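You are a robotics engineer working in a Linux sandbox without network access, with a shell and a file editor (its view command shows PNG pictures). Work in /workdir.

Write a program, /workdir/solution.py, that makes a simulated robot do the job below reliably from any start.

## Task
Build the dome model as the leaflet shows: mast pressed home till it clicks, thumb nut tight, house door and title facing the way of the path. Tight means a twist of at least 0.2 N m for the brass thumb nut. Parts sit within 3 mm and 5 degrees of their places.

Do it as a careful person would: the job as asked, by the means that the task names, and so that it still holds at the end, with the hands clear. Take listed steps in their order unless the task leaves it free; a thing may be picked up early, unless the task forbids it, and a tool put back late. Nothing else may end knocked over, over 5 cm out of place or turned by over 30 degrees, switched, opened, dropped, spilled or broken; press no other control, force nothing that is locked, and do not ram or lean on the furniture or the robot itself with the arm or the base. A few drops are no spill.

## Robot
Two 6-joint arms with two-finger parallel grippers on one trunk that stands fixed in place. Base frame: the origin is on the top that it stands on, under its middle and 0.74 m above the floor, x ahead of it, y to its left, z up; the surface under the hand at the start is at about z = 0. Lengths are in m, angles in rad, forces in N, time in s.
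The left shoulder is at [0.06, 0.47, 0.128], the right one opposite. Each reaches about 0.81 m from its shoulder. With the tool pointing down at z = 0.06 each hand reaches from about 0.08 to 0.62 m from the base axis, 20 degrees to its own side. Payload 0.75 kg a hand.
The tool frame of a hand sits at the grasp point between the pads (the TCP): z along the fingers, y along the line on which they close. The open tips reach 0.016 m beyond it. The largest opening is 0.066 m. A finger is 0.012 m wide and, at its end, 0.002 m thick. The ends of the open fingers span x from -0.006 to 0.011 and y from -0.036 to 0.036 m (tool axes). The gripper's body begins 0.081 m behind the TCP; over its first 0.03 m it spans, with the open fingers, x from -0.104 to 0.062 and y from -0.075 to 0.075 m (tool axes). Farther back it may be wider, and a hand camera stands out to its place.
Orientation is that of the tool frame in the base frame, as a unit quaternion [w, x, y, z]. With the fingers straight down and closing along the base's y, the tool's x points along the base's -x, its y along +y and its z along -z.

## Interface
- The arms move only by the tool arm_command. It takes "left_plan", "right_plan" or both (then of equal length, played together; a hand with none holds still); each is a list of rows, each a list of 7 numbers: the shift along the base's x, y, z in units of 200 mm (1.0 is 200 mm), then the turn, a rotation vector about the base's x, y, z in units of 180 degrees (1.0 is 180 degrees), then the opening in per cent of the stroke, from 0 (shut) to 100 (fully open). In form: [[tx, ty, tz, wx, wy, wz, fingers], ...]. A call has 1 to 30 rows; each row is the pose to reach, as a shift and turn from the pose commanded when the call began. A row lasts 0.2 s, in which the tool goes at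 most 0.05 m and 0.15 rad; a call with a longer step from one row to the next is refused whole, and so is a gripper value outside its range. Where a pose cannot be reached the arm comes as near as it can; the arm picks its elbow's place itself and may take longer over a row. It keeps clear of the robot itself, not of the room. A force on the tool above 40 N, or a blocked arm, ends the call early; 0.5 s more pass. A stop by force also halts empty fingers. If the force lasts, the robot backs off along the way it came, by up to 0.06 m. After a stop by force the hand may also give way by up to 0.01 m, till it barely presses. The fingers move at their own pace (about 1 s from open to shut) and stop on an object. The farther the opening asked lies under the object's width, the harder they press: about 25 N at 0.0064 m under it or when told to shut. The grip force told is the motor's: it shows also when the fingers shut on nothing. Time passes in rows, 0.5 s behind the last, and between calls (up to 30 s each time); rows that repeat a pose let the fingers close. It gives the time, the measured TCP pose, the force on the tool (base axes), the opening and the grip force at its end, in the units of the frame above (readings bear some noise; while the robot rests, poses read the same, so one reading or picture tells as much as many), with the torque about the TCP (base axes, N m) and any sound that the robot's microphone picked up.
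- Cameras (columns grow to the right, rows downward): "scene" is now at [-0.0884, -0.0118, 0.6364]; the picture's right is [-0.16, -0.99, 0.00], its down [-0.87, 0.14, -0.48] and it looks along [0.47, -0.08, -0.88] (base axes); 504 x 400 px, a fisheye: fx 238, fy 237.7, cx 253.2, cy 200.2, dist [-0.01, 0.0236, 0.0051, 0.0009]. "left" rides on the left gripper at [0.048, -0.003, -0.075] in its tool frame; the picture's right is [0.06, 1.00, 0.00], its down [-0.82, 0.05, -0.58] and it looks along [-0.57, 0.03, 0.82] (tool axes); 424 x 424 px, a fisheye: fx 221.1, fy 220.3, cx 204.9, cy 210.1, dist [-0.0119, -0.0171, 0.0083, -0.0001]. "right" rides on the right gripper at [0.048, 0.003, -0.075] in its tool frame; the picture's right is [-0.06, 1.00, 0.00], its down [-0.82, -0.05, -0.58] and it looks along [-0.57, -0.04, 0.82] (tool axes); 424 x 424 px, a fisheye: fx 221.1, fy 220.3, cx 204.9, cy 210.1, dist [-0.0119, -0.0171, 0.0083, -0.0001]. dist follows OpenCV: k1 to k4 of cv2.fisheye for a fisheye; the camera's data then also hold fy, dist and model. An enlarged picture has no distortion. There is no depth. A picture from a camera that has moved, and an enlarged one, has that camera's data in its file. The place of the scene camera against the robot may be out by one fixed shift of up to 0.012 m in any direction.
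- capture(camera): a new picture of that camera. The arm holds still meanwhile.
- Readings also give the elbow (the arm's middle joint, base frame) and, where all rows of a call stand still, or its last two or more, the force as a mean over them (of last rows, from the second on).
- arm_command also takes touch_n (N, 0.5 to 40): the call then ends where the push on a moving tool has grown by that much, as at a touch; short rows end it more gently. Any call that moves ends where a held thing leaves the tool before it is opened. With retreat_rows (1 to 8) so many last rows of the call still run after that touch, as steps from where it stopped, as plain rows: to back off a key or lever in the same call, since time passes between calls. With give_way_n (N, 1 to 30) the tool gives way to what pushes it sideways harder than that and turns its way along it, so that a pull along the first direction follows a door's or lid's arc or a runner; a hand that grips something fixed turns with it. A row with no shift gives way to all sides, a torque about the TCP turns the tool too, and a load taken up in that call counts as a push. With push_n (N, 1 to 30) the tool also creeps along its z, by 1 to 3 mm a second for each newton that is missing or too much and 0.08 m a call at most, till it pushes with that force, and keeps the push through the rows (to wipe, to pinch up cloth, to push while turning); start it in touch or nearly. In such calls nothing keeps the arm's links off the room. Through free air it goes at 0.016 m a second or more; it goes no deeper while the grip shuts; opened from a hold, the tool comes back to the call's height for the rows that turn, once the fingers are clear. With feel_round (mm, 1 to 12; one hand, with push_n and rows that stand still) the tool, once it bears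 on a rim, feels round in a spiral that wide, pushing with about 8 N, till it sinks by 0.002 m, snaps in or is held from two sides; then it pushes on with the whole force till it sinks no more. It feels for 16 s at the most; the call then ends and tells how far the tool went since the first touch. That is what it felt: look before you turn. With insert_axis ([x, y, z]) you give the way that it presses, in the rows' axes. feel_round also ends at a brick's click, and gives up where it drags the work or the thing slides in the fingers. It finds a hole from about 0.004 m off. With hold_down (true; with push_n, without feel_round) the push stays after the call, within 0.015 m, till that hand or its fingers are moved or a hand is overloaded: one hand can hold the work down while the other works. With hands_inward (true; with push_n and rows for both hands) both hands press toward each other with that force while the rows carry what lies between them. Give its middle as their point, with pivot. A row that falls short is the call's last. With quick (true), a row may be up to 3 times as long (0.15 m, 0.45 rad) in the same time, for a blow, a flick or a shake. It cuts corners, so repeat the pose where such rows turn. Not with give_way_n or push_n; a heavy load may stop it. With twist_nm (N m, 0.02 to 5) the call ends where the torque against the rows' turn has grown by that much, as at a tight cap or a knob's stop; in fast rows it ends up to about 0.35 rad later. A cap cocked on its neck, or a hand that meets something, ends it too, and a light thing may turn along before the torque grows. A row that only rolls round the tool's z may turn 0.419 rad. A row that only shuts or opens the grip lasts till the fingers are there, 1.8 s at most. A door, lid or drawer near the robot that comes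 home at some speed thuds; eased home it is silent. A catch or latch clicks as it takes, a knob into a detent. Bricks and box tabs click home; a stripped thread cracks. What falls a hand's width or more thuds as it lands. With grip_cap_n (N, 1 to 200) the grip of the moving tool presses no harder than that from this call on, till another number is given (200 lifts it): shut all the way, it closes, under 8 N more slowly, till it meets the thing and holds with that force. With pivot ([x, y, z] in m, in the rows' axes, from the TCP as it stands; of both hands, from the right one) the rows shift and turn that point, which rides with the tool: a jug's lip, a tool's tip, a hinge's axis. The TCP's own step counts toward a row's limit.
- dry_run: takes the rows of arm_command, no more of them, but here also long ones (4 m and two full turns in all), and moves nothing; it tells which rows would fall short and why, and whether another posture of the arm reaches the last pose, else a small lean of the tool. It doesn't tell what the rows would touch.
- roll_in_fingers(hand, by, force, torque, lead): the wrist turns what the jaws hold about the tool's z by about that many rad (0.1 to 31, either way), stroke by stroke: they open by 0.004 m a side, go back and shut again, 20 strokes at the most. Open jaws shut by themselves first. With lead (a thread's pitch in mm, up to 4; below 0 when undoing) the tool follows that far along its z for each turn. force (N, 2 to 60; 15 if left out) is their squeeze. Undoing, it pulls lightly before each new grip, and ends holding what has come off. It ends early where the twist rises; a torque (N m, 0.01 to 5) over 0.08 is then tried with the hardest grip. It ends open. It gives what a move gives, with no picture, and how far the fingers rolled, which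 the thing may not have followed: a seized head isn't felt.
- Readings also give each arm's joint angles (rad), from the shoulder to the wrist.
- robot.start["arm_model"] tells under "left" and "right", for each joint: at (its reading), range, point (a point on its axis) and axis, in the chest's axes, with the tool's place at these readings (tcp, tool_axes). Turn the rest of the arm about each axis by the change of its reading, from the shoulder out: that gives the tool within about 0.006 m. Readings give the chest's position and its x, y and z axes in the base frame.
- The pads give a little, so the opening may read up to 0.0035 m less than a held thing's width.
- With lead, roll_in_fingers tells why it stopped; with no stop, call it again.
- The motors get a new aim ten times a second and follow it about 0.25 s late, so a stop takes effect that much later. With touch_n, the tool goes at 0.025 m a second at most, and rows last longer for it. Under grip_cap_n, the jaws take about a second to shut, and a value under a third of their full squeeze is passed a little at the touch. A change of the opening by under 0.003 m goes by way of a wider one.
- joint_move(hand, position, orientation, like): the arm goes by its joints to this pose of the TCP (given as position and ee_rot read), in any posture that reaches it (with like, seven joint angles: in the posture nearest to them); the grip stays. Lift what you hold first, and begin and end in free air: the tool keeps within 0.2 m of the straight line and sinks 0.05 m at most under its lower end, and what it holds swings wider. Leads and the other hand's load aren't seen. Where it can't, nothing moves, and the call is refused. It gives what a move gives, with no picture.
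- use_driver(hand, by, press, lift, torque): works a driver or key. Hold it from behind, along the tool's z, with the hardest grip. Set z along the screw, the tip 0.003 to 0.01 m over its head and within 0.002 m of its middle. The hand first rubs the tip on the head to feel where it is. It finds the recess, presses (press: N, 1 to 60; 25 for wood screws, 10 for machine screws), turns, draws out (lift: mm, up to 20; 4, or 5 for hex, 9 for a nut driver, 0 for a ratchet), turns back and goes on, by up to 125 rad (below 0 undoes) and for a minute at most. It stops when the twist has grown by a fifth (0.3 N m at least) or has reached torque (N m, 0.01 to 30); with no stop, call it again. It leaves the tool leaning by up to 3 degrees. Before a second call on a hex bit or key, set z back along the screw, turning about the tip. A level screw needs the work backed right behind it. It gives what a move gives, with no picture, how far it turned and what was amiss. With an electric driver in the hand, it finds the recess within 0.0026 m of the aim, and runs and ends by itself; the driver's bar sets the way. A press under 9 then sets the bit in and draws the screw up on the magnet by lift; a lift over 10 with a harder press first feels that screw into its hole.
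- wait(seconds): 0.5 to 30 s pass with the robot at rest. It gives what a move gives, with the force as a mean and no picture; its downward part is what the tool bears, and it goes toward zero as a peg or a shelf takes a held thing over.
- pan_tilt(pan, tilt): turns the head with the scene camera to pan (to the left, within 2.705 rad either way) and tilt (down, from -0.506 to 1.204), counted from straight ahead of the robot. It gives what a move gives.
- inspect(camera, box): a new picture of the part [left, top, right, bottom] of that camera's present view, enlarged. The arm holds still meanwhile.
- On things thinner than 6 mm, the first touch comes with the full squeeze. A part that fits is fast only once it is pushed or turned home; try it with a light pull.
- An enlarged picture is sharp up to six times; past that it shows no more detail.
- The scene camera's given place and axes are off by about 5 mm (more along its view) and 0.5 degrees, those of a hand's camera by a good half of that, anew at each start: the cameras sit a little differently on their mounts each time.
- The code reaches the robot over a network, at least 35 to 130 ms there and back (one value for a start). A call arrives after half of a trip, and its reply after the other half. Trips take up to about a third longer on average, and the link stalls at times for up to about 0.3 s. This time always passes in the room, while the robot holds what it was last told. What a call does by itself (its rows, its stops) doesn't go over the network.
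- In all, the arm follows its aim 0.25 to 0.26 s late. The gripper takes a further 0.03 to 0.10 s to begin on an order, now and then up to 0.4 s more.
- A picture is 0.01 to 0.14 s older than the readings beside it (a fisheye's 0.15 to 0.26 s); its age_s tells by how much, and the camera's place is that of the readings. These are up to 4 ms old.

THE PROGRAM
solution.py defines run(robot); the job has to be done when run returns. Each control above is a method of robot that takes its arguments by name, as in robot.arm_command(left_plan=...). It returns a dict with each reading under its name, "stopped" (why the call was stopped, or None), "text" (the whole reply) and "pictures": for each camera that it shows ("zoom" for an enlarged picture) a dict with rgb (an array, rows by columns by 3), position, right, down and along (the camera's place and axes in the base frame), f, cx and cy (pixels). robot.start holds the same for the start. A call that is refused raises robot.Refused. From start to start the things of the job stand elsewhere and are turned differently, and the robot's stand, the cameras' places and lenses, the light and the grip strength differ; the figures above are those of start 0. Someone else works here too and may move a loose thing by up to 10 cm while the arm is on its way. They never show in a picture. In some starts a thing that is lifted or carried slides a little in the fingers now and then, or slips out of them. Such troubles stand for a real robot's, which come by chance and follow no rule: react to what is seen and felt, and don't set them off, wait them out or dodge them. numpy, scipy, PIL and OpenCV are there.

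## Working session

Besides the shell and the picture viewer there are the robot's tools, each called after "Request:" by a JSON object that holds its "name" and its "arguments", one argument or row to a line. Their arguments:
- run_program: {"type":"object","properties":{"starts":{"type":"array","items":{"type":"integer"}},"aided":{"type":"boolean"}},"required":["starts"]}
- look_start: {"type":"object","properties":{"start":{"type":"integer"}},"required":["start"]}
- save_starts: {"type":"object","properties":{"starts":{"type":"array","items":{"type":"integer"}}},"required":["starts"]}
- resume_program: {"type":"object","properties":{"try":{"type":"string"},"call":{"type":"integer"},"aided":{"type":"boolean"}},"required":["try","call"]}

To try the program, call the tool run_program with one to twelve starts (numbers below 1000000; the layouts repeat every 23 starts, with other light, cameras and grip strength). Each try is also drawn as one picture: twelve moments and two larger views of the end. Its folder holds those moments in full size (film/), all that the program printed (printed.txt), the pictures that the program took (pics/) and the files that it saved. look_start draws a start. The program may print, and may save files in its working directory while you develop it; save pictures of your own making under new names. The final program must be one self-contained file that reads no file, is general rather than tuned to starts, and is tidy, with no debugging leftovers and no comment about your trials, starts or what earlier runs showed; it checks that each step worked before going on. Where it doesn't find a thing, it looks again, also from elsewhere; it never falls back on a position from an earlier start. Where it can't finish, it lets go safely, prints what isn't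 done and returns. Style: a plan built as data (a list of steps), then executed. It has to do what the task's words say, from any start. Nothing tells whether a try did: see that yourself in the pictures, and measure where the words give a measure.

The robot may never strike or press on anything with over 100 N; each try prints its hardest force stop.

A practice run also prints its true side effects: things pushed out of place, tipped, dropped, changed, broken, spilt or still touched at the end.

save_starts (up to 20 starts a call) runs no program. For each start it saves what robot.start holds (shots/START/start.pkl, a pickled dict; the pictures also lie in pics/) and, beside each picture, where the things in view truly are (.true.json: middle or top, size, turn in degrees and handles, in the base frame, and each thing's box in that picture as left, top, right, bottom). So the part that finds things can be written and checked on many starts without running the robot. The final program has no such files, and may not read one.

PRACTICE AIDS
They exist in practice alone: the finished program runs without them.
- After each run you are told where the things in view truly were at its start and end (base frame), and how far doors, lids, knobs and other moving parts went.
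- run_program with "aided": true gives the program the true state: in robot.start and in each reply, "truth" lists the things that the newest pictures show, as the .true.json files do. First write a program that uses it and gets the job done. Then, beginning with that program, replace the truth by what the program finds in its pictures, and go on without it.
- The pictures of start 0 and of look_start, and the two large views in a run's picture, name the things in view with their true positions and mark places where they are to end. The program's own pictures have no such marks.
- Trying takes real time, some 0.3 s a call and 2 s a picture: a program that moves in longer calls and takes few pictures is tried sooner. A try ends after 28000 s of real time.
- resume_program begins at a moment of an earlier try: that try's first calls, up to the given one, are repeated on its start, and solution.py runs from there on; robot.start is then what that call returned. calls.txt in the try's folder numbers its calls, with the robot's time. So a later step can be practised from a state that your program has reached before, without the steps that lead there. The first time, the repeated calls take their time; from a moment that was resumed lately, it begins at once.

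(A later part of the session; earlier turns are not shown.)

```bash
cd /workdir; cat src/40_kinematics.py src/45_arm.py src/50_rig.py
```

```text
# ---------------------------------------------------------------- the arms

JOINTS = [0, 1, 3, 4, 5, 6]


def angle_about(axis, a, b):
    """The turn about the axis that takes direction a nearest to direction b."""
    return np.arctan2(np.cross(a, b) @ axis, (a * b).sum(-1) - (a @ axis) * (b @ axis))


def turns_about(axis, angles):
    K, angles = np.cross(np.eye(3), axis), np.asarray(angles)[..., None, None]
    return np.eye(3) + np.sin(angles) * K + (1 - np.cos(angles)) * (K @ K)


def gap_between(here, there):
    """The shift and the turn from one pose to another, in base axes."""
    return np.r_[there[:3, 3] - here[:3, 3], rotvec(there[:3, :3] @ here[:3, :3].T)]


def moved_by(T, six):
    return pose(rot(six[3:]) @ T[:3, :3], T[:3, 3] + six[:3])


def tool_reading(reply, side):
    w, x, y, z = reply[side + "_ee_rot"]
    return pose(Rotation.from_quat([x, y, z, w]).as_matrix(), reply[side + "_position"])


def camera_reading(picture):
    return pose(squared_up([picture["right"], picture["down"], picture["along"]]), picture["position"])


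class Linkage:
    """The kinematics of one arm, in the base frame."""

    def __init__(self, model, chest):
        self.limits = np.array(model["range"])[JOINTS]
        self.points, self.axes = np.array(model["point"])[JOINTS] + chest, unit(np.array(model["axis"])[JOINTS])
        self.tool = pose(squared_up(model["tool_axes"]), np.array(model["tcp"]) + chest)
        tool, self.points, axes = self.frames(-np.array(model["at"])[JOINTS])
        # With all joints at zero the arm stands upright in one plane; this takes the rounding out of the model.
        self.points[:, 1], self.points[2:, 0] = self.points[1, 1], self.points[2, 0]
        self.axes, self.tool = np.round(axes), pose(np.round(tool), (*self.points[2, :2], tool[2, 3]))
        self.shoulder = self.points[1]
        self.wrist = apply(inv(self.tool), self.points[4])

    def frames(self, q):
        """The tool's pose, and each joint's point and axis."""
        R, t, points, axes = np.eye(3), np.zeros(3), np.empty((6, 3)), np.empty((6, 3))
        for i, (point, axis) in enumerate(zip(self.points, self.axes)):
            points[i], axes[i] = R @ point + t, R @ axis
            R = R @ rot(axis * q[i])
            t = points[i] - R @ point
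        return pose(R, t) @ self.tool, points, axes

    def forward(self, q):
        return self.frames(q)[0]

    def jacobian(self, q):
        T, points, axes = self.frames(q)
        return T, np.c_[np.cross(axes, T[:3, 3] - points), axes].T

    def inverse(self, goals):
        """The joint angles, elbow up and wrist bent down, for one pose or an array of them; NaN where too far."""
        axes, upper, lower = self.axes, self.points[2] - self.shoulder, self.points[4] - self.points[2]
        span = goals[..., :3, :3] @ self.wrist + goals[..., :3, 3] - self.shoulder
        bend = ((span ** 2).sum(-1) - upper @ upper - lower @ lower) / (2 * norm(upper) * norm(lower))
        waist = angle_about(axes[0], cross(axes[1], UP), span)
        elbow = np.arccos(np.where(np.abs(bend) < 1, bend, np.nan)) - angle_about(axes[2], upper, lower)
        R = turns_about(axes[0], -waist)
        shoulder = angle_about(axes[1], upper + turns_about(axes[2], elbow) @ lower, (R @ span[..., None])[..., 0])
        rest = turns_about(axes[2], -elbow) @ turns_about(axes[1], -shoulder) @ R @ goals[..., :3, :3] @ self.tool[:3, :3].T
        pitch = np.arccos(np.clip(rest @ axes[5] @ axes[5], -1, 1))
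        roll = angle_about(axes[3], turns_about(axes[4], pitch) @ axes[5], rest @ axes[5])
        spin = angle_about(axes[5], axes[4], turns_about(axes[4], -pitch) @ turns_about(axes[3], -roll) @ rest @ axes[4])
        return np.stack([waist, shoulder, elbow, roll, pitch, spin], -1)


STROKE = 66 * MM
PAD = np.array([2.8, 0, 11]) * MM
FINGERS, PALM = {side: Shape(finger_faces(side)) for side in (1, -1)}, Shape(palm_faces())
ROW_UNITS = np.array([0.2, 0.2, 0.2, np.pi, np.pi, np.pi])
PLAY = spread(0.8, 0.5, 0.3, 0.15)


class Trouble(Exception):
    """A step went wrong in a way that looking again and trying afresh may mend."""


class Camera:
    def __init__(self, rig, name, hand=None):
        picture = rig.robot.start["pictures"][name]
        self.rig, self.name, self.eye = rig, name, Body(name + " camera", T=camera_reading(picture))
        if hand:
            self.eye.T, self.eye.parent = inv(tool_reading(rig.robot.start, name)) @ self.eye.T, hand
        self.lens = View(picture, self.eye)

    def whole(self):
        return View(self.rig.call("capture", camera=self.name)["pictures"][self.name], self.eye)

    def close_up(self, points):
        """An enlarged picture of these points, or None if they are out of view."""
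        pixels, size = self.lens.pixels(points), self.lens.size
        middle = (pixels.min(0) + pixels.max(0)) / 2
        if not self.lens.inside(middle, 10):
            return None
        half = np.clip(np.ptp(pixels, axis=0).max() / 2, size[0] / 12, 130)
        middle = np.clip(middle, half, size - half)
        box = [int(x) for x in (*(middle - half), *(middle + half))]
        return View(self.rig.call("inspect", camera=self.name, box=box)["pictures"]["zoom"], self.eye)


class Arm:
    """One arm: where its hand truly is, and how to bring it to a pose in spite of soft, sticky joints.

    The true pose differs from the reading by a shift of the base, an offset in each joint and some play in the
    hand. These fifteen errors are learnt from the pictures.
    """

    def __init__(self, rig, side):
        start = rig.robot.start
        self.rig, self.side = rig, side
        self.link = Linkage(start["arm_model"][side], np.array(start["chest position"]))
        self.hand = Body(side + " hand", PALM)
        self.fingers = {s: Body("finger", shape, parent=self.hand) for s, shape in FINGERS.items()}
        self.camera = Camera(rig, side, self.hand)
        self.errors = np.zeros(15)
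        self.cov = block_diag(np.diag([10, 10, 3]) ** 2 * MM ** 2, np.diag([1.5, 1, 1, 3, 2, 3]) ** 2 * DEG ** 2, PLAY)
        self.opening, self.held, self.grasp = STROKE, None, None
        self.read(start)

    def read(self, reply):
        """Takes the readings; the tool's position is told more finely than the joints, so it refines them."""
        q = np.array(reply[self.side + "_joint angles"])[JOINTS]
        T, J = self.link.jacobian(q)
        miss = reply[self.side + "_position"] - T[:3, 3]
        self.q = q + J[:3].T @ np.linalg.solve(J[:3] @ J[:3].T + 0.01 * np.eye(3), miss)
        self.gap = reply[self.side + "_finger_gap"]
        self.hand.T = self.pose_at(self.q)
        for side, finger in self.fingers.items():
            finger.T = shift(0, side * self.gap / 2)

    def pose_at(self, q):
        return shift(*self.errors[:3]) @ self.link.forward(q + self.errors[3:9]) @ nudge(self.errors[9:])

    def angles_for(self, T):
        """The joint readings at which the hand is truly at this pose, or at each of these."""
        return self.link.inverse(shift(*-self.errors[:3]) @ T @ inv(nudge(self.errors[9:]))) - self.errors[3:9]

    def _slopes(self):
        T, J = self.link.jacobian(self.q + self.errors[3:9])
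        return np.c_[block_diag(T[:3, :3].T, T[:3, :3].T) @ np.c_[np.eye(6, 3), J], np.eye(6)]

    def doubt(self):
        slopes = self._slopes()
        return slopes @ self.cov @ slopes.T

    def learn(self, left):
        """Takes in the hand's pose as a fit has set it; left is the covariance that the fit leaves."""
        seen, before = self.hand.T, self.doubt()
        gain = self.cov @ self._slopes().T @ np.linalg.inv(before)
        self.errors += gain @ six_of(inv(self.pose_at(self.q)) @ seen)
        self.errors[9:] = six_of(nudge(self.errors[9:]) @ inv(self.pose_at(self.q)) @ seen)
        self.cov -= gain @ (before - left) @ gain.T
        self.cov[9:, 9:] += 0.3 * PLAY

    def forget_play(self):
        self.errors[9:] = 0
        self.cov = block_diag(self.cov[:9, :9] + np.diag([0.3 * MM] * 3 + [0.05 * DEG] * 6) ** 2, PLAY)
        self.hand.T = self.pose_at(self.q)

    def send(self, shifts, **options):
        """One call with a row for each of these shifts and turns, which count from the present aim."""
        rows = [[*(six / ROW_UNITS).tolist(), 100 * self.opening / STROKE] for six in shifts]
        reply = self.rig.call("arm_command", **{self.side + "_plan": rows}, **options)
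        if reply["stopped"] and "twist_nm" not in options:
            raise Trouble(f"the {self.side} arm was stopped: {reply['stopped']}")
        return reply

    def follow(self, path, rest=0):
        """Moves through these joint angles and then holds still for some rows."""
        poses = [self.link.forward(q) for q in [self.q, *path, *[path[-1]] * rest]]
        for first in range(0, len(poses) - 1, 30):
            self.send([gap_between(poses[first], T) for T in poses[first + 1:first + 31]])
        if norm(gap_between(self.link.forward(self.q), poses[-1])[:3]) > 0.025:
            raise Trouble(f"the {self.side} arm fell short")

    def sweep(self, corners, stride=0.035, turn=0.12):
        """Joint angles along straight lines through these, near enough to each other to be rows."""
        path = []
        for q0, q1 in zip(corners, corners[1:]):
            poses = [self.link.forward(q) for q in np.linspace(q0, q1, 7)]
            gaps = 6 * np.linalg.norm([gap_between(a, b).reshape(2, 3) for a, b in zip(poses, poses[1:])], axis=2)
            path += list(np.linspace(q0, q1, int((gaps / (stride, turn)).max()) + 2)[1:])
        return path

    def move(self, goal, stride=0.012, rest=0):
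        """Goes to the pose along a straight line."""
        gap = gap_between(self.hand.T, goal)
        count = int(max(norm(gap[:3]) / stride, norm(gap[3:]) / 0.06)) + 1
        path = self.angles_for(np.array([moved_by(self.hand.T, gap * (i + 1) / count) for i in range(count)]))
        if not (path[:, 2].min() > 0.29 and np.abs(np.diff([self.q, *path], axis=0)).max() < 0.6):
            raise Trouble(f"the {self.side} arm cannot reach along a straight line")
        self.follow(path, rest)

    def slide(self, by, rest=0, **options):
        """Shifts the aim without turning it, which the joints follow most evenly."""
        T, J = self.link.jacobian(self.q)
        asked = J @ np.linalg.solve(self.link.jacobian(self.q + self.errors[3:9])[1], np.r_[by, 0, 0, 0])
        count = int(norm(by) / 0.006) + 1
        return self.send([np.r_[asked[:3] * min(1, (i + 1) / count), 0, 0, 0] for i in range(count + rest)], **options)

    def misses(self, goal, points):
        """From these points of the hand to where the goal puts them."""
        return apply(goal, points) - apply(self.hand.T, points)

    def settle(self, goal, points, within, along=UP, turn_within=0.8 * DEG):
        """Brings these points of the hand to where the goal puts them; along that direction, thrice as much may lack."""
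        for attempt in range(16):
            misses, ease = self.misses(goal, points), 1 + max(0, attempt - 5) / 8
            axial = misses @ along
            worst = np.linalg.norm(misses - axial[:, None] * along * 2 / 3, axis=1).max()
            turn = norm(gap_between(self.hand.T, goal)[3:])
            trace("   settle", misses.ravel() / MM, round(turn / DEG, 2))
            if worst < within * ease and turn < turn_within * ease:
                break
            if turn > turn_within * ease or np.linalg.norm(misses - misses.mean(0), axis=1).max() > 0.7 * within * ease:
                self.move(goal)
            else:
                self.slide(misses.mean(0) - along * axial.mean() * (abs(axial.mean()) < 1.5 * within))

    def open_to(self, gap):
        self.opening = float(np.clip(gap, 0, STROKE))
        self.send([np.zeros(6)] * 3)


# ---------------------------------------------------------------- what is where

ON_TABLE, ROUGHLY = spread(1.5, 0.15, 0.04, 0.4), spread(6, 3, 1, 5)
LOOSE, SEATED = spread(2.5, 1.5, 1.5, 4), spread(0.7, 1.5, 1.5, 2.5)
IN_FINGERS = np.diag([2.5 * MM, 0.7 * MM, 2.5 * MM, 2.5 * DEG, 4 * DEG, 2 * DEG]) ** 2
STANDS = {BOARD: 18 * MM, RACK: 9 * MM, HOLDER: 9 * MM}


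class Thing(Body):
    """A body of a known kind; known tells whether it has been found."""

    def __init__(self, name, kind, T=None, parent=None):
        super().__init__(name, kind.shape, T, parent)
        self.kind, self.known = kind, False

    @property
    def middle(self):
        return apply(self.world, self.kind.middle)

    def loosely(self, cov):
        """The covariance in its own axes of a spread that is meant about its middle, in upright axes."""
        return spread_about(pose(self.world[:3, :3].T, self.kind.middle), cov)


class Rig:
    """The robot, and what its cameras have told of the things round it."""

    def __init__(self, robot, things):
        self.robot, self.things = robot, things
        self.arms = [Arm(self, side) for side in ("left", "right")]
        self.camera = Camera(self, "scene")
        self.stand = Body("robot", Shape(stand_faces([arm.link.shoulder for arm in self.arms])))

    def call(self, name, **arguments):
        reply = getattr(self.robot, name)(**arguments)
        if "left_position" in reply:
            for arm in self.arms:
                arm.read(reply)
        return reply

    def other(self, arm):
        return self.arms[arm is self.arms[0]]

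    def holder_of(self, thing):
        return next((arm for arm in self.arms if arm.held is thing), None)

    def known(self):
        return [thing for thing in self.things if thing.known]

    def riders(self, thing):
        """The things that stand in or on this one."""
        return [other for other in self.things if thing in other.chain()[1:]]

    def scene(self):
        return self.known() + [body for arm in self.arms for body in (arm.hand, *arm.fingers.values())]

    def slack(self, thing):
        """How far a thing may be from where it was last seen."""
        if thing.kind in STANDS:
            return ON_TABLE
        if self.holder_of(thing):
            return spread_about(inv(thing.T) @ shift(*PAD), IN_FINGERS)
        return SEATED if thing.parent else thing.loosely(LOOSE)

    def fit(self, views, wanted, free, needed, least=0.4, **options):
        """A fit that is kept only where it bears out the needed bodies; the hands that took part learn from it."""
        arms = [arm for arm in self.arms if any(arm.hand in body.chain() for body in wanted + [v.eye for v in views])]
        free = {**{arm.hand: arm.doubt() for arm in arms}, **free}
        before = [body.T for body in free]
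        fit = Fit(views, wanted, free, self.scene(), **options)
        missed = [body for body in needed if fit.support(body) < least]
        trace_fit(self, fit, views, before, missed)
        if missed:
            for body, T in zip(free, before):
                body.T = T
        else:
            for arm in arms:
                arm.learn(fit.doubt(arm.hand))
        return missed

    def look(self, arm, needed, focus, also=()):
        """Looks with all three cameras and sets the poses right; returns the needed things that are not there."""
        views = [arm.camera.whole(), self.camera.close_up(focus), self.other(arm).camera.close_up(focus)]
        views = [view for view in views if view]
        stands = [thing for thing in self.known() if thing.kind in STANDS and norm(thing.at - focus.mean(0)) < 0.35]
        wanted = list(dict.fromkeys([*needed, *also, *stands]))
        free = {thing: self.slack(thing) for thing in wanted}
        return (self.fit(views, wanted, free, needed, reaches=(14, 7, 4))
                and self.fit(views, wanted, {thing: 6 * cov for thing, cov in free.items()}, needed, reaches=(36, 12, 4), tries=20))

    def true_up_camera(self, arm):
        """Finds how a hand's camera sits on its mount, from the fingers in its picture."""
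        eye, tips = arm.camera.eye, Body("fingertips", T=shift(z=16 * MM), parent=arm.hand)
        eye.attach(tips)
        Fit([arm.camera.lens], list(arm.fingers.values()), {tips: spread(3, 3, 0.8, 0.8)}, reaches=(20, 10, 5, 3), tries=12)
        eye.attach(arm.hand)

    def true_up_scene(self, board):
        """Sets the scene camera's pose so that the board lies flat on the table."""
        corners = apply(board.world, rectangle(130, 110, 0) * MM)
        views = [self.camera.close_up(ball(corner, 0.1)) for corner in corners]
        if self.fit(views, [board], {board: ROUGHLY}, [board], reaches=(12, 6, 3)):
            raise Trouble("the board is not seen clearly")
        flat = shift(*board.at[:2], STANDS[BOARD]) @ turn_z(heading(board.T[:, 0]))
        self.camera.eye.T, board.T = flat @ inv(board.T) @ self.camera.eye.T, flat

    def level_at(self, point, thing):
        for stand in self.known():
            if stand.kind in STANDS and thing.kind not in STANDS:
                local, points = apply(inv(stand.world), point), stand.shape.points
                if (local > points.min(0))[:2].all() and (local < points.max(0))[:2].all():
                    return STANDS[stand.kind]
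        return 0.0

    def covers(self, thing):
        """The triangles of known things in front of which the thing can hardly show."""
        covers = [np.zeros((0, 3, 3))]
        for other in self.known():
            tris = apply(other.world, other.shape.tris)
            behind = thing.kind not in STANDS and (other.kind in STANDS or other.kind is LEAFLET)
            covers.append(tris[tris[..., 2].mean(1) > 0.7 * thing.kind.height + 0.02] if behind else tris)
        return np.concatenate(covers)

    def find(self, thing, camera, view, doubt=ROUGHLY):
        """Searches the camera's whole view for the thing and checks the best places close up."""
        kind, group = thing.kind, [thing] + self.riders(thing)
        for member in group:
            member.known = False
        balance, covers = white_balance(view), self.covers(thing)
        search = Search(view, balance, group, covers)
        rough = [max((found[0] for found in search.guesses(spot, self.level_at(spot, thing))), key=FIRST)
                 for spot in search.spots(7)]
        for _, T in sorted(rough, key=FIRST, reverse=True)[:4]:
            spot = apply(T, kind.middle)
            close = camera.close_up(ball(spot, 1.4 * kind.radius))
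            if close is None:
                continue
            search, tried = Search(close, balance * exposure(view, close), group, covers), []
            for found in search.guesses(spot, self.level_at(spot, thing)):
                for score, T in distinct(found, 6 // len(kind.rests)):
                    thing.attach(None, T)
                    fit = Fit([close], group, {thing: thing.loosely(doubt)}, self.scene(), (20, 8, 4))
                    tried.append((fit.hit.sum() / (len(fit.hit) + 8) + 0.7 * score, thing.T, fit.support(thing), score))
            _, thing.T, support, score = max(tried, key=FIRST)
            trace("find", thing.name, thing.middle / MM, round(heading(thing.T[:, 0]) / DEG), thing.T[2, :3], *[f'{t[2]:.2f}/{t[3]:.2f}' for t in tried])
            if support > 0.58 and score > 0.25:
                for member in group:
                    member.known = True
                return True
        return False


def distinct(found, count):
    """The first few of these scored poses that are turned differently."""
    kept = []
    for score, T in found:
        if len(kept) < count and all(norm(rotvec(inv(T) @ other)) > 0.3 for _, other in kept):
            kept.append((score, T))
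    return kept
```

```bash
cd /workdir; cat src/60_plan.py src/70_work.py
```

```text
# ---------------------------------------------------------------- choosing grasps and ways

Grasp = collections.namedtuple("Grasp", "T width cost")
Place = collections.namedtuple("Place", "base T")

TIP_CLOUD = FINGERS[1].cloud(4 * MM)[FINGERS[1].cloud(4 * MM)[:, 2] > -35 * MM]
KNUCKLE_CLOUD = FINGERS[1].cloud(9 * MM)[FINGERS[1].cloud(9 * MM)[:, 2] <= -35 * MM]
JOINT_RANGE = np.array([(-2.6, 2.6), (-1.7, 1.12), (0.42, 2.95), (-2.2, 2.2), (0.3, 2.1), (-2.9, 2.9)])
JOINT_EASE = np.array([(-2.0, 2.0), (-1.5, 0.95), (0.75, 2.7), (-1.2, 1.2), (0.6, 1.95), (-2.6, 2.6)])
PALM_CORNERS = PALM.points[PALM.points[:, 2] > -0.15]
STAND_OFF, TOUCHING, ROOMY = 60 * MM, 1.5 * MM, 25 * MM


def spare_for(width):
    """The opening with which the fingers come to a thing of this width."""
    return min(STROKE, 1.15 * width + 14 * MM)


def hand_clouds(gap):
    """Points on the fingertips and on the rest of a hand, in the tool's axes."""
    tips, knuckles = (np.vstack([(points + (0, gap / 2, 0)) * (1, side, 1) for side in (1, -1)])
                      for points in (TIP_CLOUD, KNUCKLE_CLOUD))
    return tips, np.vstack([knuckles, PALM.cloud(14 * MM)])


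def limb_cloud(arm, q):
    """Points on the forearm and the upper half of the upper arm."""
    joints = arm.link.frames(q + arm.errors[3:9])[1] + arm.errors[:3]
    ends = ((joints[1] + joints[2]) / 2, joints[2]), (joints[2], joints[4])
    return np.vstack([np.linspace(a, b, 12) + side for a, b in ends for side in ball(0, 0.035)])


def strain(arm, poses):
    """How awkward each of these poses is for the arm; infinite where it is out of reach."""
    q = arm.angles_for(poses)
    wrist = poses[..., :3, :3] @ arm.link.wrist + poses[..., :3, 3] - arm.link.shoulder
    fine = ((q > JOINT_RANGE[:, 0]) & (q < JOINT_RANGE[:, 1])).all(-1) & (np.linalg.norm(wrist[..., :2], axis=-1) > 0.11)
    beyond = (q - np.clip(q, *JOINT_EASE.T)) / np.abs(JOINT_RANGE - JOINT_EASE).min(1)
    return np.where(fine, (beyond ** 2).sum(-1) + 0.02 * q[..., 5] ** 2, np.inf)


@functools.cache
def grasps_of(kind):
    """The tool's poses on a part, but for those that its likenesses add."""
    grasps, room, tips = [], Room([kind.shape.cloud(2 * MM)], floor=False), np.array([(-2, 0, 16), (8, 0, 16)]) * MM
    for rank, (point, axis, width) in enumerate(kind.pinches):
        straight = unit(cross(axis, cross(axis, UP)))
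        for angle in (0, *(side * a for a in (10, 20, 30, 45, 60, 75, 90, 110, 135) for side in (1, -1))):
            z = rot(axis * angle * DEG) @ straight
            for y in (axis, -axis):
                T = pose(np.c_[cross(y, z), y, z], point) @ shift(*-PAD)
                for rest in kind.rests:
                    down = -(rest @ T)[2, 2]
                    if down > 0.45 and abs((rest @ T)[2, 1]) < 0.2:
                        T = T @ shift(z=min(0, apply(rest @ T, tips)[:, 2].min() - 1.3 * MM) / down)
                if all(room.round_hand(T @ shift(z=-back), spare_for(width)) > 2 * MM for back in (0, 0.015, 0.03)):
                    grasps.append(Grasp(T, width, 0.25 * rank + 0.4 * (kind is RIB and T[0, 0] < 0)))
    return grasps


class Room:
    """Things to keep clear of, as points on their surfaces."""

    def __init__(self, clouds, floor=True):
        self.tree, self.floor = cKDTree(np.vstack(clouds), balanced_tree=False, compact_nodes=False), floor

    def round(self, points, most=ROOMY):
        """How near these points come to anything, up to most."""
        nearest = min(most, self.tree.query(points, distance_upper_bound=most)[0].min())
        return min(nearest, points[:, 2].min() + TOUCHING) if self.floor else nearest

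    def round_hand(self, T, gap, most=10 * MM):
        tips, bulk = hand_clouds(gap)
        return min(self.round(apply(T, tips), most), self.round(apply(T, bulk), most + 8 * MM) - 8 * MM)

    def round_arm(self, arm, q, gap, most=10 * MM):
        limbs = self.round(limb_cloud(arm, q), most + 15 * MM) - 15 * MM
        return min(limbs, self.round_hand(arm.pose_at(q), gap, most))


def room_of(rig, without=None, arms=()):
    """The known things, the low clutter in line with the leaflet, the robot's stand and these arms."""
    clouds = [apply(thing.world, thing.shape.cloud()) for thing in rig.known() if thing is not without]
    clouds.append(rig.stand.shape.cloud(8 * MM))
    for leaflet in (thing for thing in rig.known() if thing.kind is LEAFLET):
        clouds.append(apply(leaflet.world, np.mgrid[0.06:0.2:0.01, -0.55:0.55:0.01, 0.04:0.041].reshape(3, -1).T))
    if not all(thing.known for thing in rig.things if thing.kind in STANDS):
        clouds.append(np.mgrid[0.1:0.7:0.01, -0.6:0.6:0.01, 0.15:0.151].reshape(3, -1).T)
    for arm in arms:
        clouds += [apply(arm.hand.T, np.vstack(hand_clouds(arm.gap))), limb_cloud(arm, arm.q)]
    return Room(clouds)


def way_to(rig, arm, goal):
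    """Joint angles through which the arm and its load get to the goal with room to spare."""
    room, end, rng = room_of(rig, arm.held, [rig.other(arm)]), arm.angles_for(goal), np.random.default_rng(0)
    if np.isnan(end).any():
        raise Trouble(f"the {arm.side} arm cannot reach")
    load = apply(arm.held.T, arm.held.shape.cloud(5 * MM)) if arm.held else None
    gap = arm.gap if arm.held else max(arm.gap, arm.opening)

    def room_at(q):
        hand = room.round_arm(arm, q, gap, ROOMY)
        return hand if load is None else min(hand, room.round(apply(arm.pose_at(q), load)))

    ends = [(arm.pose_at(q)[:3, 3], 0.75 * room_at(q) - MM) for q in (arm.q, end)]

    def is_clear(q):
        at = arm.pose_at(q)[:3, 3]
        return room_at(q) >= min(0.95 * ROOMY, *(least + 0.2 * norm(at - place) for place, least in ends))

    back = np.array([0, -1, 0, 0, 1, 0])
    for attempt in range(400):
        if attempt < 36:
            lifts = 0.1 * np.array(sorted(itertools.product(range(6), repeat=2), key=sum)[attempt])
            vias = [q + lift * back for q, lift in zip((arm.q, end), lifts) if lift]
        else:
            vias = [q + rng.uniform(0, 0.6) * back + rng.normal(size=6) * attempt / 800 for q in (arm.q, end)]
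        corners = [arm.q, *(np.clip(q, *JOINT_RANGE.T) for q in vias), end]
        checks = arm.sweep(corners, 0.015, 0.08)
        if all(is_clear(checks[i]) for i in rng.permutation(len(checks))):
            return arm.sweep(corners)
    raise Trouble(f"no clear way for the {arm.side} arm")


def world_of(place):
    return place.T if place.base is None else place.base.world @ place.T


class Route:
    """The cheapest way of taking a part to its seat; where no one grasp will do, it is set down in between.

    sockets are other places in which the part may stand for a while; shunned lists poses at which an arm has failed.
    """

    def __init__(self, rig, part, seat, sockets=(), shunned=()):
        self.rig, self.part, self.shunned, self.room = rig, part, shunned, room_of(rig, part)
        self.likes = np.array(part.kind.likes)
        self.places, self.sockets = [Place(part.parent, part.T), seat], list(sockets)

    def rise(self, place):
        """How far the part has to go up from this place to be free of everything."""
        points, heights = apply(world_of(place), self.part.shape.cloud(5 * MM)), np.arange(0.03, 0.16, 0.01)
        return next((z for z in heights if self.room.round(points + z * UP) > 0.7 * ROOMY), heights[-1])

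    def table_places(self):
        """Free places on the table between the arms."""
        kind, spots = self.part.kind, []
        grid = np.mgrid[0.06:0.52:0.02, -0.3:0.31:0.02, 0.015:0.016].reshape(3, -1).T
        free = self.room.tree.query(grid)[0] - kind.radius
        far = np.max([np.linalg.norm(grid - arm.link.shoulder, axis=1) for arm in self.rig.arms], axis=0)
        for i in np.argsort(far - 3 * np.minimum(free, 0.04)):
            if free[i] > 0.012 and len(spots) < 10 and all(norm(grid[i] - spot) > 0.07 for spot in spots):
                spots.append(grid[i])
        yaws = np.arange(0, 360 / (kind.turns if kind.rests[0][2, 2] > 0.99 else 1), 30) * DEG
        return [Place(None, shift(*spot[:2]) @ turn_z(yaw) @ kind.rests[0]) for spot in spots for yaw in yaws]

    def reach_costs(self, place, holds):
        """For each hold and likeness, the cost of the hand's pose at this place, as far as the arm alone goes."""
        rise, costs = self.rise(place) if place.base else 0.04, []
        for arm, group in itertools.groupby(holds, key=lambda hold: hold[0]):
            hands = world_of(place) @ self.likes @ np.array([grasp.T for _, grasp in group])[:, None]
            fine = (hands[..., 2, 2] < 0) & ((hands[..., 2, :3] @ PALM_CORNERS.T).min(-1) + hands[..., 2, 3] > 0.012)
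            for T in (T for other, T in self.shunned if other is arm):
                fine &= np.abs((hands - T)[..., :3, :] * (1, 1, 1, 20)).max((-1, -2)) > 0.3
            cost, hands = np.full(fine.shape, np.inf), hands[fine]
            cost[fine] = strain(arm, np.array([hands, hands @ shift(z=-STAND_OFF), shift(z=rise) @ hands])).max(0)
            cost[fine] += (np.arccos(np.minimum(-hands[:, 2, 2], 1)) / (55 * DEG)) ** 2
            costs.append(cost)
        return np.concatenate(costs), rise

    def room_cost(self, arm, hand, width, rise):
        """The cost of what is near as the open hand comes to this pose and goes straight up from it."""
        least = self.room.round_arm(arm, arm.angles_for(hand), spare_for(width))
        for T in [hand @ shift(z=-STAND_OFF * k / 3) for k in (1, 2, 3)] + [shift(z=z) @ hand for z in (0.015, rise / 2, rise)]:
            if least < TOUCHING:
                return np.inf
            least = min(least, self.room.round_hand(T, spare_for(width)))
        return 1.5 * (1 - least / (10 * MM)) ** 2

    def search(self, places, holds, held):
        """The cost of the best route, and its steps as indices of place, hold and likeness."""
        costs, rises = zip(*(self.reach_costs(place, holds) for place in places))
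        costs, checked = np.array(costs), set()
        if held:
            costs[0], costs[0, -1, 0] = np.inf, 0
            checked.add((0, len(holds) - 1, 0))
        tolls = np.array([0, 0] + [2 + (place.base is None and len(self.sockets) > 0) for place in places[2:]])
        own, best = np.array([grasp.cost for _, grasp in holds]), costs.min(2)
        while True:
            total, steps = cheapest(best, own, tolls)
            steps = [(p, h, int(costs[p, h].argmin())) for p, h in steps]
            if checked.issuperset(steps):
                return total, steps
            for p, h, k in set(steps) - checked:
                arm, grasp = holds[h]
                costs[p, h, k] += self.room_cost(arm, world_of(places[p]) @ self.likes[k] @ grasp.T, grasp.width, rises[p])
                best[p, h] = costs[p, h].min()
            checked.update(steps)

    def next_leg(self):
        """The arm and its grasp, the place that it should bring the part to, and the part's likeness there."""
        holder = self.rig.holder_of(self.part)
        holds = [(arm, grasp) for arm in self.rig.arms for grasp in grasps_of(self.part.kind)]
        if holder:
            holds.append((holder, holder.grasp._replace(T=inv(self.part.T), cost=0)))
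        places = self.places
        total, steps = self.search(places, holds, holder)
        if total > 4:
            places = self.places + self.sockets + self.table_places()
            total, steps = self.search(places, holds, holder)
        if total == np.inf:
            raise Trouble(f"no grasp takes the {self.part.name} to its place")
        (_, h, first), (p, _, second) = steps[:2]
        arm, grasp = holds[h]
        trace("plan", self.part.name, round(total, 2), [(p, holds[h][0].side[0], h, round(angle_between((world_of(places[p]) @ self.likes[k] @ holds[h][1].T)[:3, 2], -UP) / DEG)) for p, h, k in steps])
        return arm, grasp._replace(T=self.likes[first] @ grasp.T), places[p], self.likes[second] @ inv(self.likes[first])


def cheapest(costs, own, tolls):
    """The cheapest chain of holds from place 0 to place 1: its cost and its pairs of place and hold.

    costs has a row for each place and a column for each hold; own is each hold's cost and tolls each place's.
    """
    reach, trail, totals = np.where(np.arange(len(costs)) == 0, 0, np.inf), [], []
    for _ in range(3):
        taking = reach[:, None] + costs
        leaving = taking.min(0) + own + costs
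        reach = leaving.min(1) + tolls
        trail.append((taking.argmin(0), leaving.argmin(1)))
        totals.append(reach[1])
    steps, place = [], 1
    for taken_at, left_by in trail[int(np.argmin(totals))::-1] if min(totals) < np.inf else ():
        hold = int(left_by[place])
        steps[:0] = [(int(taken_at[hold]), hold), (place, hold)]
        place = steps[0][0]
    return min(totals), steps


# ---------------------------------------------------------------- the work

def mm(x=0.0, y=0.0, z=0.0):
    return shift(x * MM, y * MM, z * MM)


class Builder:
    """The skills that the steps of the plan are made of."""

    def __init__(self, robot):
        self.board, self.rack, self.holder = Thing("board", BOARD), Thing("rack", RACK), Thing("holder", HOLDER)
        things = [self.board, Thing("leaflet", LEAFLET), self.rack, self.holder,
                  Thing("mast", MAST, parent=self.holder), Thing("title", TITLE, mm(*HOLDER_TITLE_AT), self.holder),
                  *(Thing(f"rib {k + 1}", RIB, mm(0, y), self.rack) for k, y in enumerate(RACK_ROW)),
                  Thing("ring", RING), Thing("house", HOUSE), Thing("hub", HUB), Thing("disc", DISC), Thing("nut", NUT),
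                  Thing("red tree", RED_TREE), Thing("green tree 1", GREEN_TREE), Thing("green tree 2", GREEN_TREE)]
        self.things, self.rig = {thing.name: thing for thing in things}, Rig(robot, things)

    # moving through free air

    def travel(self, arm, goal):
        path = way_to(self.rig, arm, goal)
        arm.forget_play()
        arm.follow(path, rest=2)

    def park(self, arm):
        """Takes the hand to the side, from where its camera watches the board."""
        side = np.sign(arm.link.shoulder[1])
        goal = shift(0.33, side * 0.4, 0.28) @ turn_z(-side * 95 * DEG) @ turn_y(145 * DEG)
        if norm(gap_between(arm.hand.T, goal)[:3]) > 0.06:
            arm.opening = STROKE
            self.travel(arm, goal)

    # finding things

    def survey(self):
        rig = self.rig
        for arm in rig.arms:
            rig.true_up_camera(arm)
            self.park(arm)
        view = rig.camera.whole()
        if not rig.find(self.board, rig.camera, view, spread(15, 15, 1, 6)):
            raise Trouble("the board is not in view")
        rig.true_up_scene(self.board)
        for thing in rig.things[1:]:
            if thing.parent is None:
                rig.find(thing, rig.camera, view)
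        stands = [thing for thing in rig.known() if thing.kind in STANDS]
        for arm in rig.arms:
            if rig.fit([arm.camera.whole()], stands, {}, [self.board], reaches=(44, 16, 6, 3), tries=40):
                raise Trouble(f"the {arm.side} camera does not find the board")

    # picking up

    def take(self, part, arm, grasp):
        """Brings the open hand to the part, guided by the cameras, and shuts it."""
        def goal(back):
            return part.world @ grasp.T @ shift(z=-back)

        arm.opening = spare_for(grasp.width)
        self.travel(arm, goal(STAND_OFF))
        for back in (0.022, 0):
            focus = np.vstack([ball(apply(goal(0), PAD), 0.045), ball(part.middle, min(part.kind.radius, 0.05))])
            if self.rig.look(arm, [part], focus):
                raise Trouble(f"the {part.name} is not where it was")
            arm.move(goal(back), rest=2 * bool(back))
        arm.settle(goal(0), [PAD], 0.9 * MM, arm.hand.T[:3, 2], 2 * DEG)
        arm.open_to(0)
        trace("shut", part.name, arm.gap / MM, gap_between(goal(0), arm.hand.T) / U)
        if not -5 * MM < arm.gap - grasp.width < 2.5 * MM or arm.gap < MM:
            raise Trouble(f"the fingers have missed the {part.name}")
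        now = inv(arm.hand.T) @ part.world @ grasp.T @ shift(*PAD)
        centred = pose(swing(now[:3, 1], Y) @ now[:3, :3], now[:3, 3] * (1, 0, 1))
        part.parent, part.T = arm.hand, centred @ inv(grasp.T @ shift(*PAD))
        arm.held, arm.grasp = part, grasp

    def let_go(self, arm):
        arm.held = None
        arm.open_to(min(spare_for(arm.grasp.width), arm.gap + 14 * MM))
        arm.move(arm.hand.T @ shift(z=-STAND_OFF), rest=2)

    def pick_up(self, part, route):
        arm, grasp, *_ = route.next_leg()
        rise = route.rise(route.places[0])
        self.park(self.rig.other(arm))
        self.take(part, arm, grasp)
        arm.move(shift(z=rise) @ arm.hand.T, stride=0.008)

    # putting in

    def lower(self, arm, goal, marks, axis, entry):
        """Lowers the hand in small steps till it comes to rest on something; returns its height over the goal."""
        height, lead = -arm.misses(goal, marks).mean(0) @ axis, 0.0
        while lead < 4.5 * MM and height > -4 * MM:
            miss = arm.misses(goal, marks).mean(0)
            step = 3 * MM
            arm.slide((miss - axis * (miss @ axis)) * 0.6 * (height > entry - 2 * MM) - step * axis)
            before, height = height, -arm.misses(goal, marks).mean(0) @ axis
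            lead = max(0.0, lead + step - (before - height))
            trace("   lower", arm.misses(goal, marks).ravel() / MM, round(lead / MM, 1), self.rig.robot.last[arm.side + "_wrist_force"])
        return height

    def put(self, part, route):
        """Carries the held part to the next place of its route and lowers it there; returns that place."""
        arm, _, place, like = route.next_leg()
        entry, needed = (part.kind.entry, [part, place.base]) if place.base else (0, [part])

        def goal(up):
            return shift(*axis * up) @ world_of(place) @ like @ inv(part.T)

        def look():
            focus = np.vstack([ball(point, 0.03) for point in (*apply(world_of(place), part.kind.marks), part.middle)])
            if self.rig.look(arm, needed, focus):
                raise Trouble(f"the {part.name} or its place is not where it was")

        axis = place.base.world[:3, 2] if place.base else UP
        self.travel(arm, goal(route.rise(place)))
        look()
        for attempt in range(3):
            arm.move(goal(entry + 9 * MM), rest=2)
            look()
            marks = apply(inv(goal(0)) @ world_of(place), part.kind.marks)
            arm.settle(goal(entry + 4 * MM), marks, 0.7 * MM if place.base else 3 * MM, axis)
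            height = self.lower(arm, goal(0), marks, axis, entry)
            trace("lowered", part.name, round(height / MM, 1))
            if height < 2 * MM or part.kind in (MAST, NUT) and height < 6 * MM:
                return place
            arm.slide(axis * (entry - height + 22 * MM))
        raise Trouble(f"the {part.name} does not go in")

    def check(self, part, place, arm):
        missed = self.rig.look(arm, [part], ball(part.middle, part.kind.radius + 0.015), [place.base] * bool(place.base))
        off = min((six_of(inv(place.T @ like) @ part.T) for like in part.kind.likes), key=lambda six: norm(six[3:]))
        trace("check", part.name, missed, off / U)

    def place(self, part, seat, sockets=(), finish=None):
        while True:
            route = Route(self.rig, part, seat, sockets)
            self.pick_up(part, route)
            arm, place = self.rig.holder_of(part), self.put(part, route)
            if finish and place is seat:
                finish(arm, part)
            arm.slide(3 * MM * UP)
            part.attach(place.base)
            self.let_go(arm)
            self.check(part, place, arm)
            if place is seat:
                return
```

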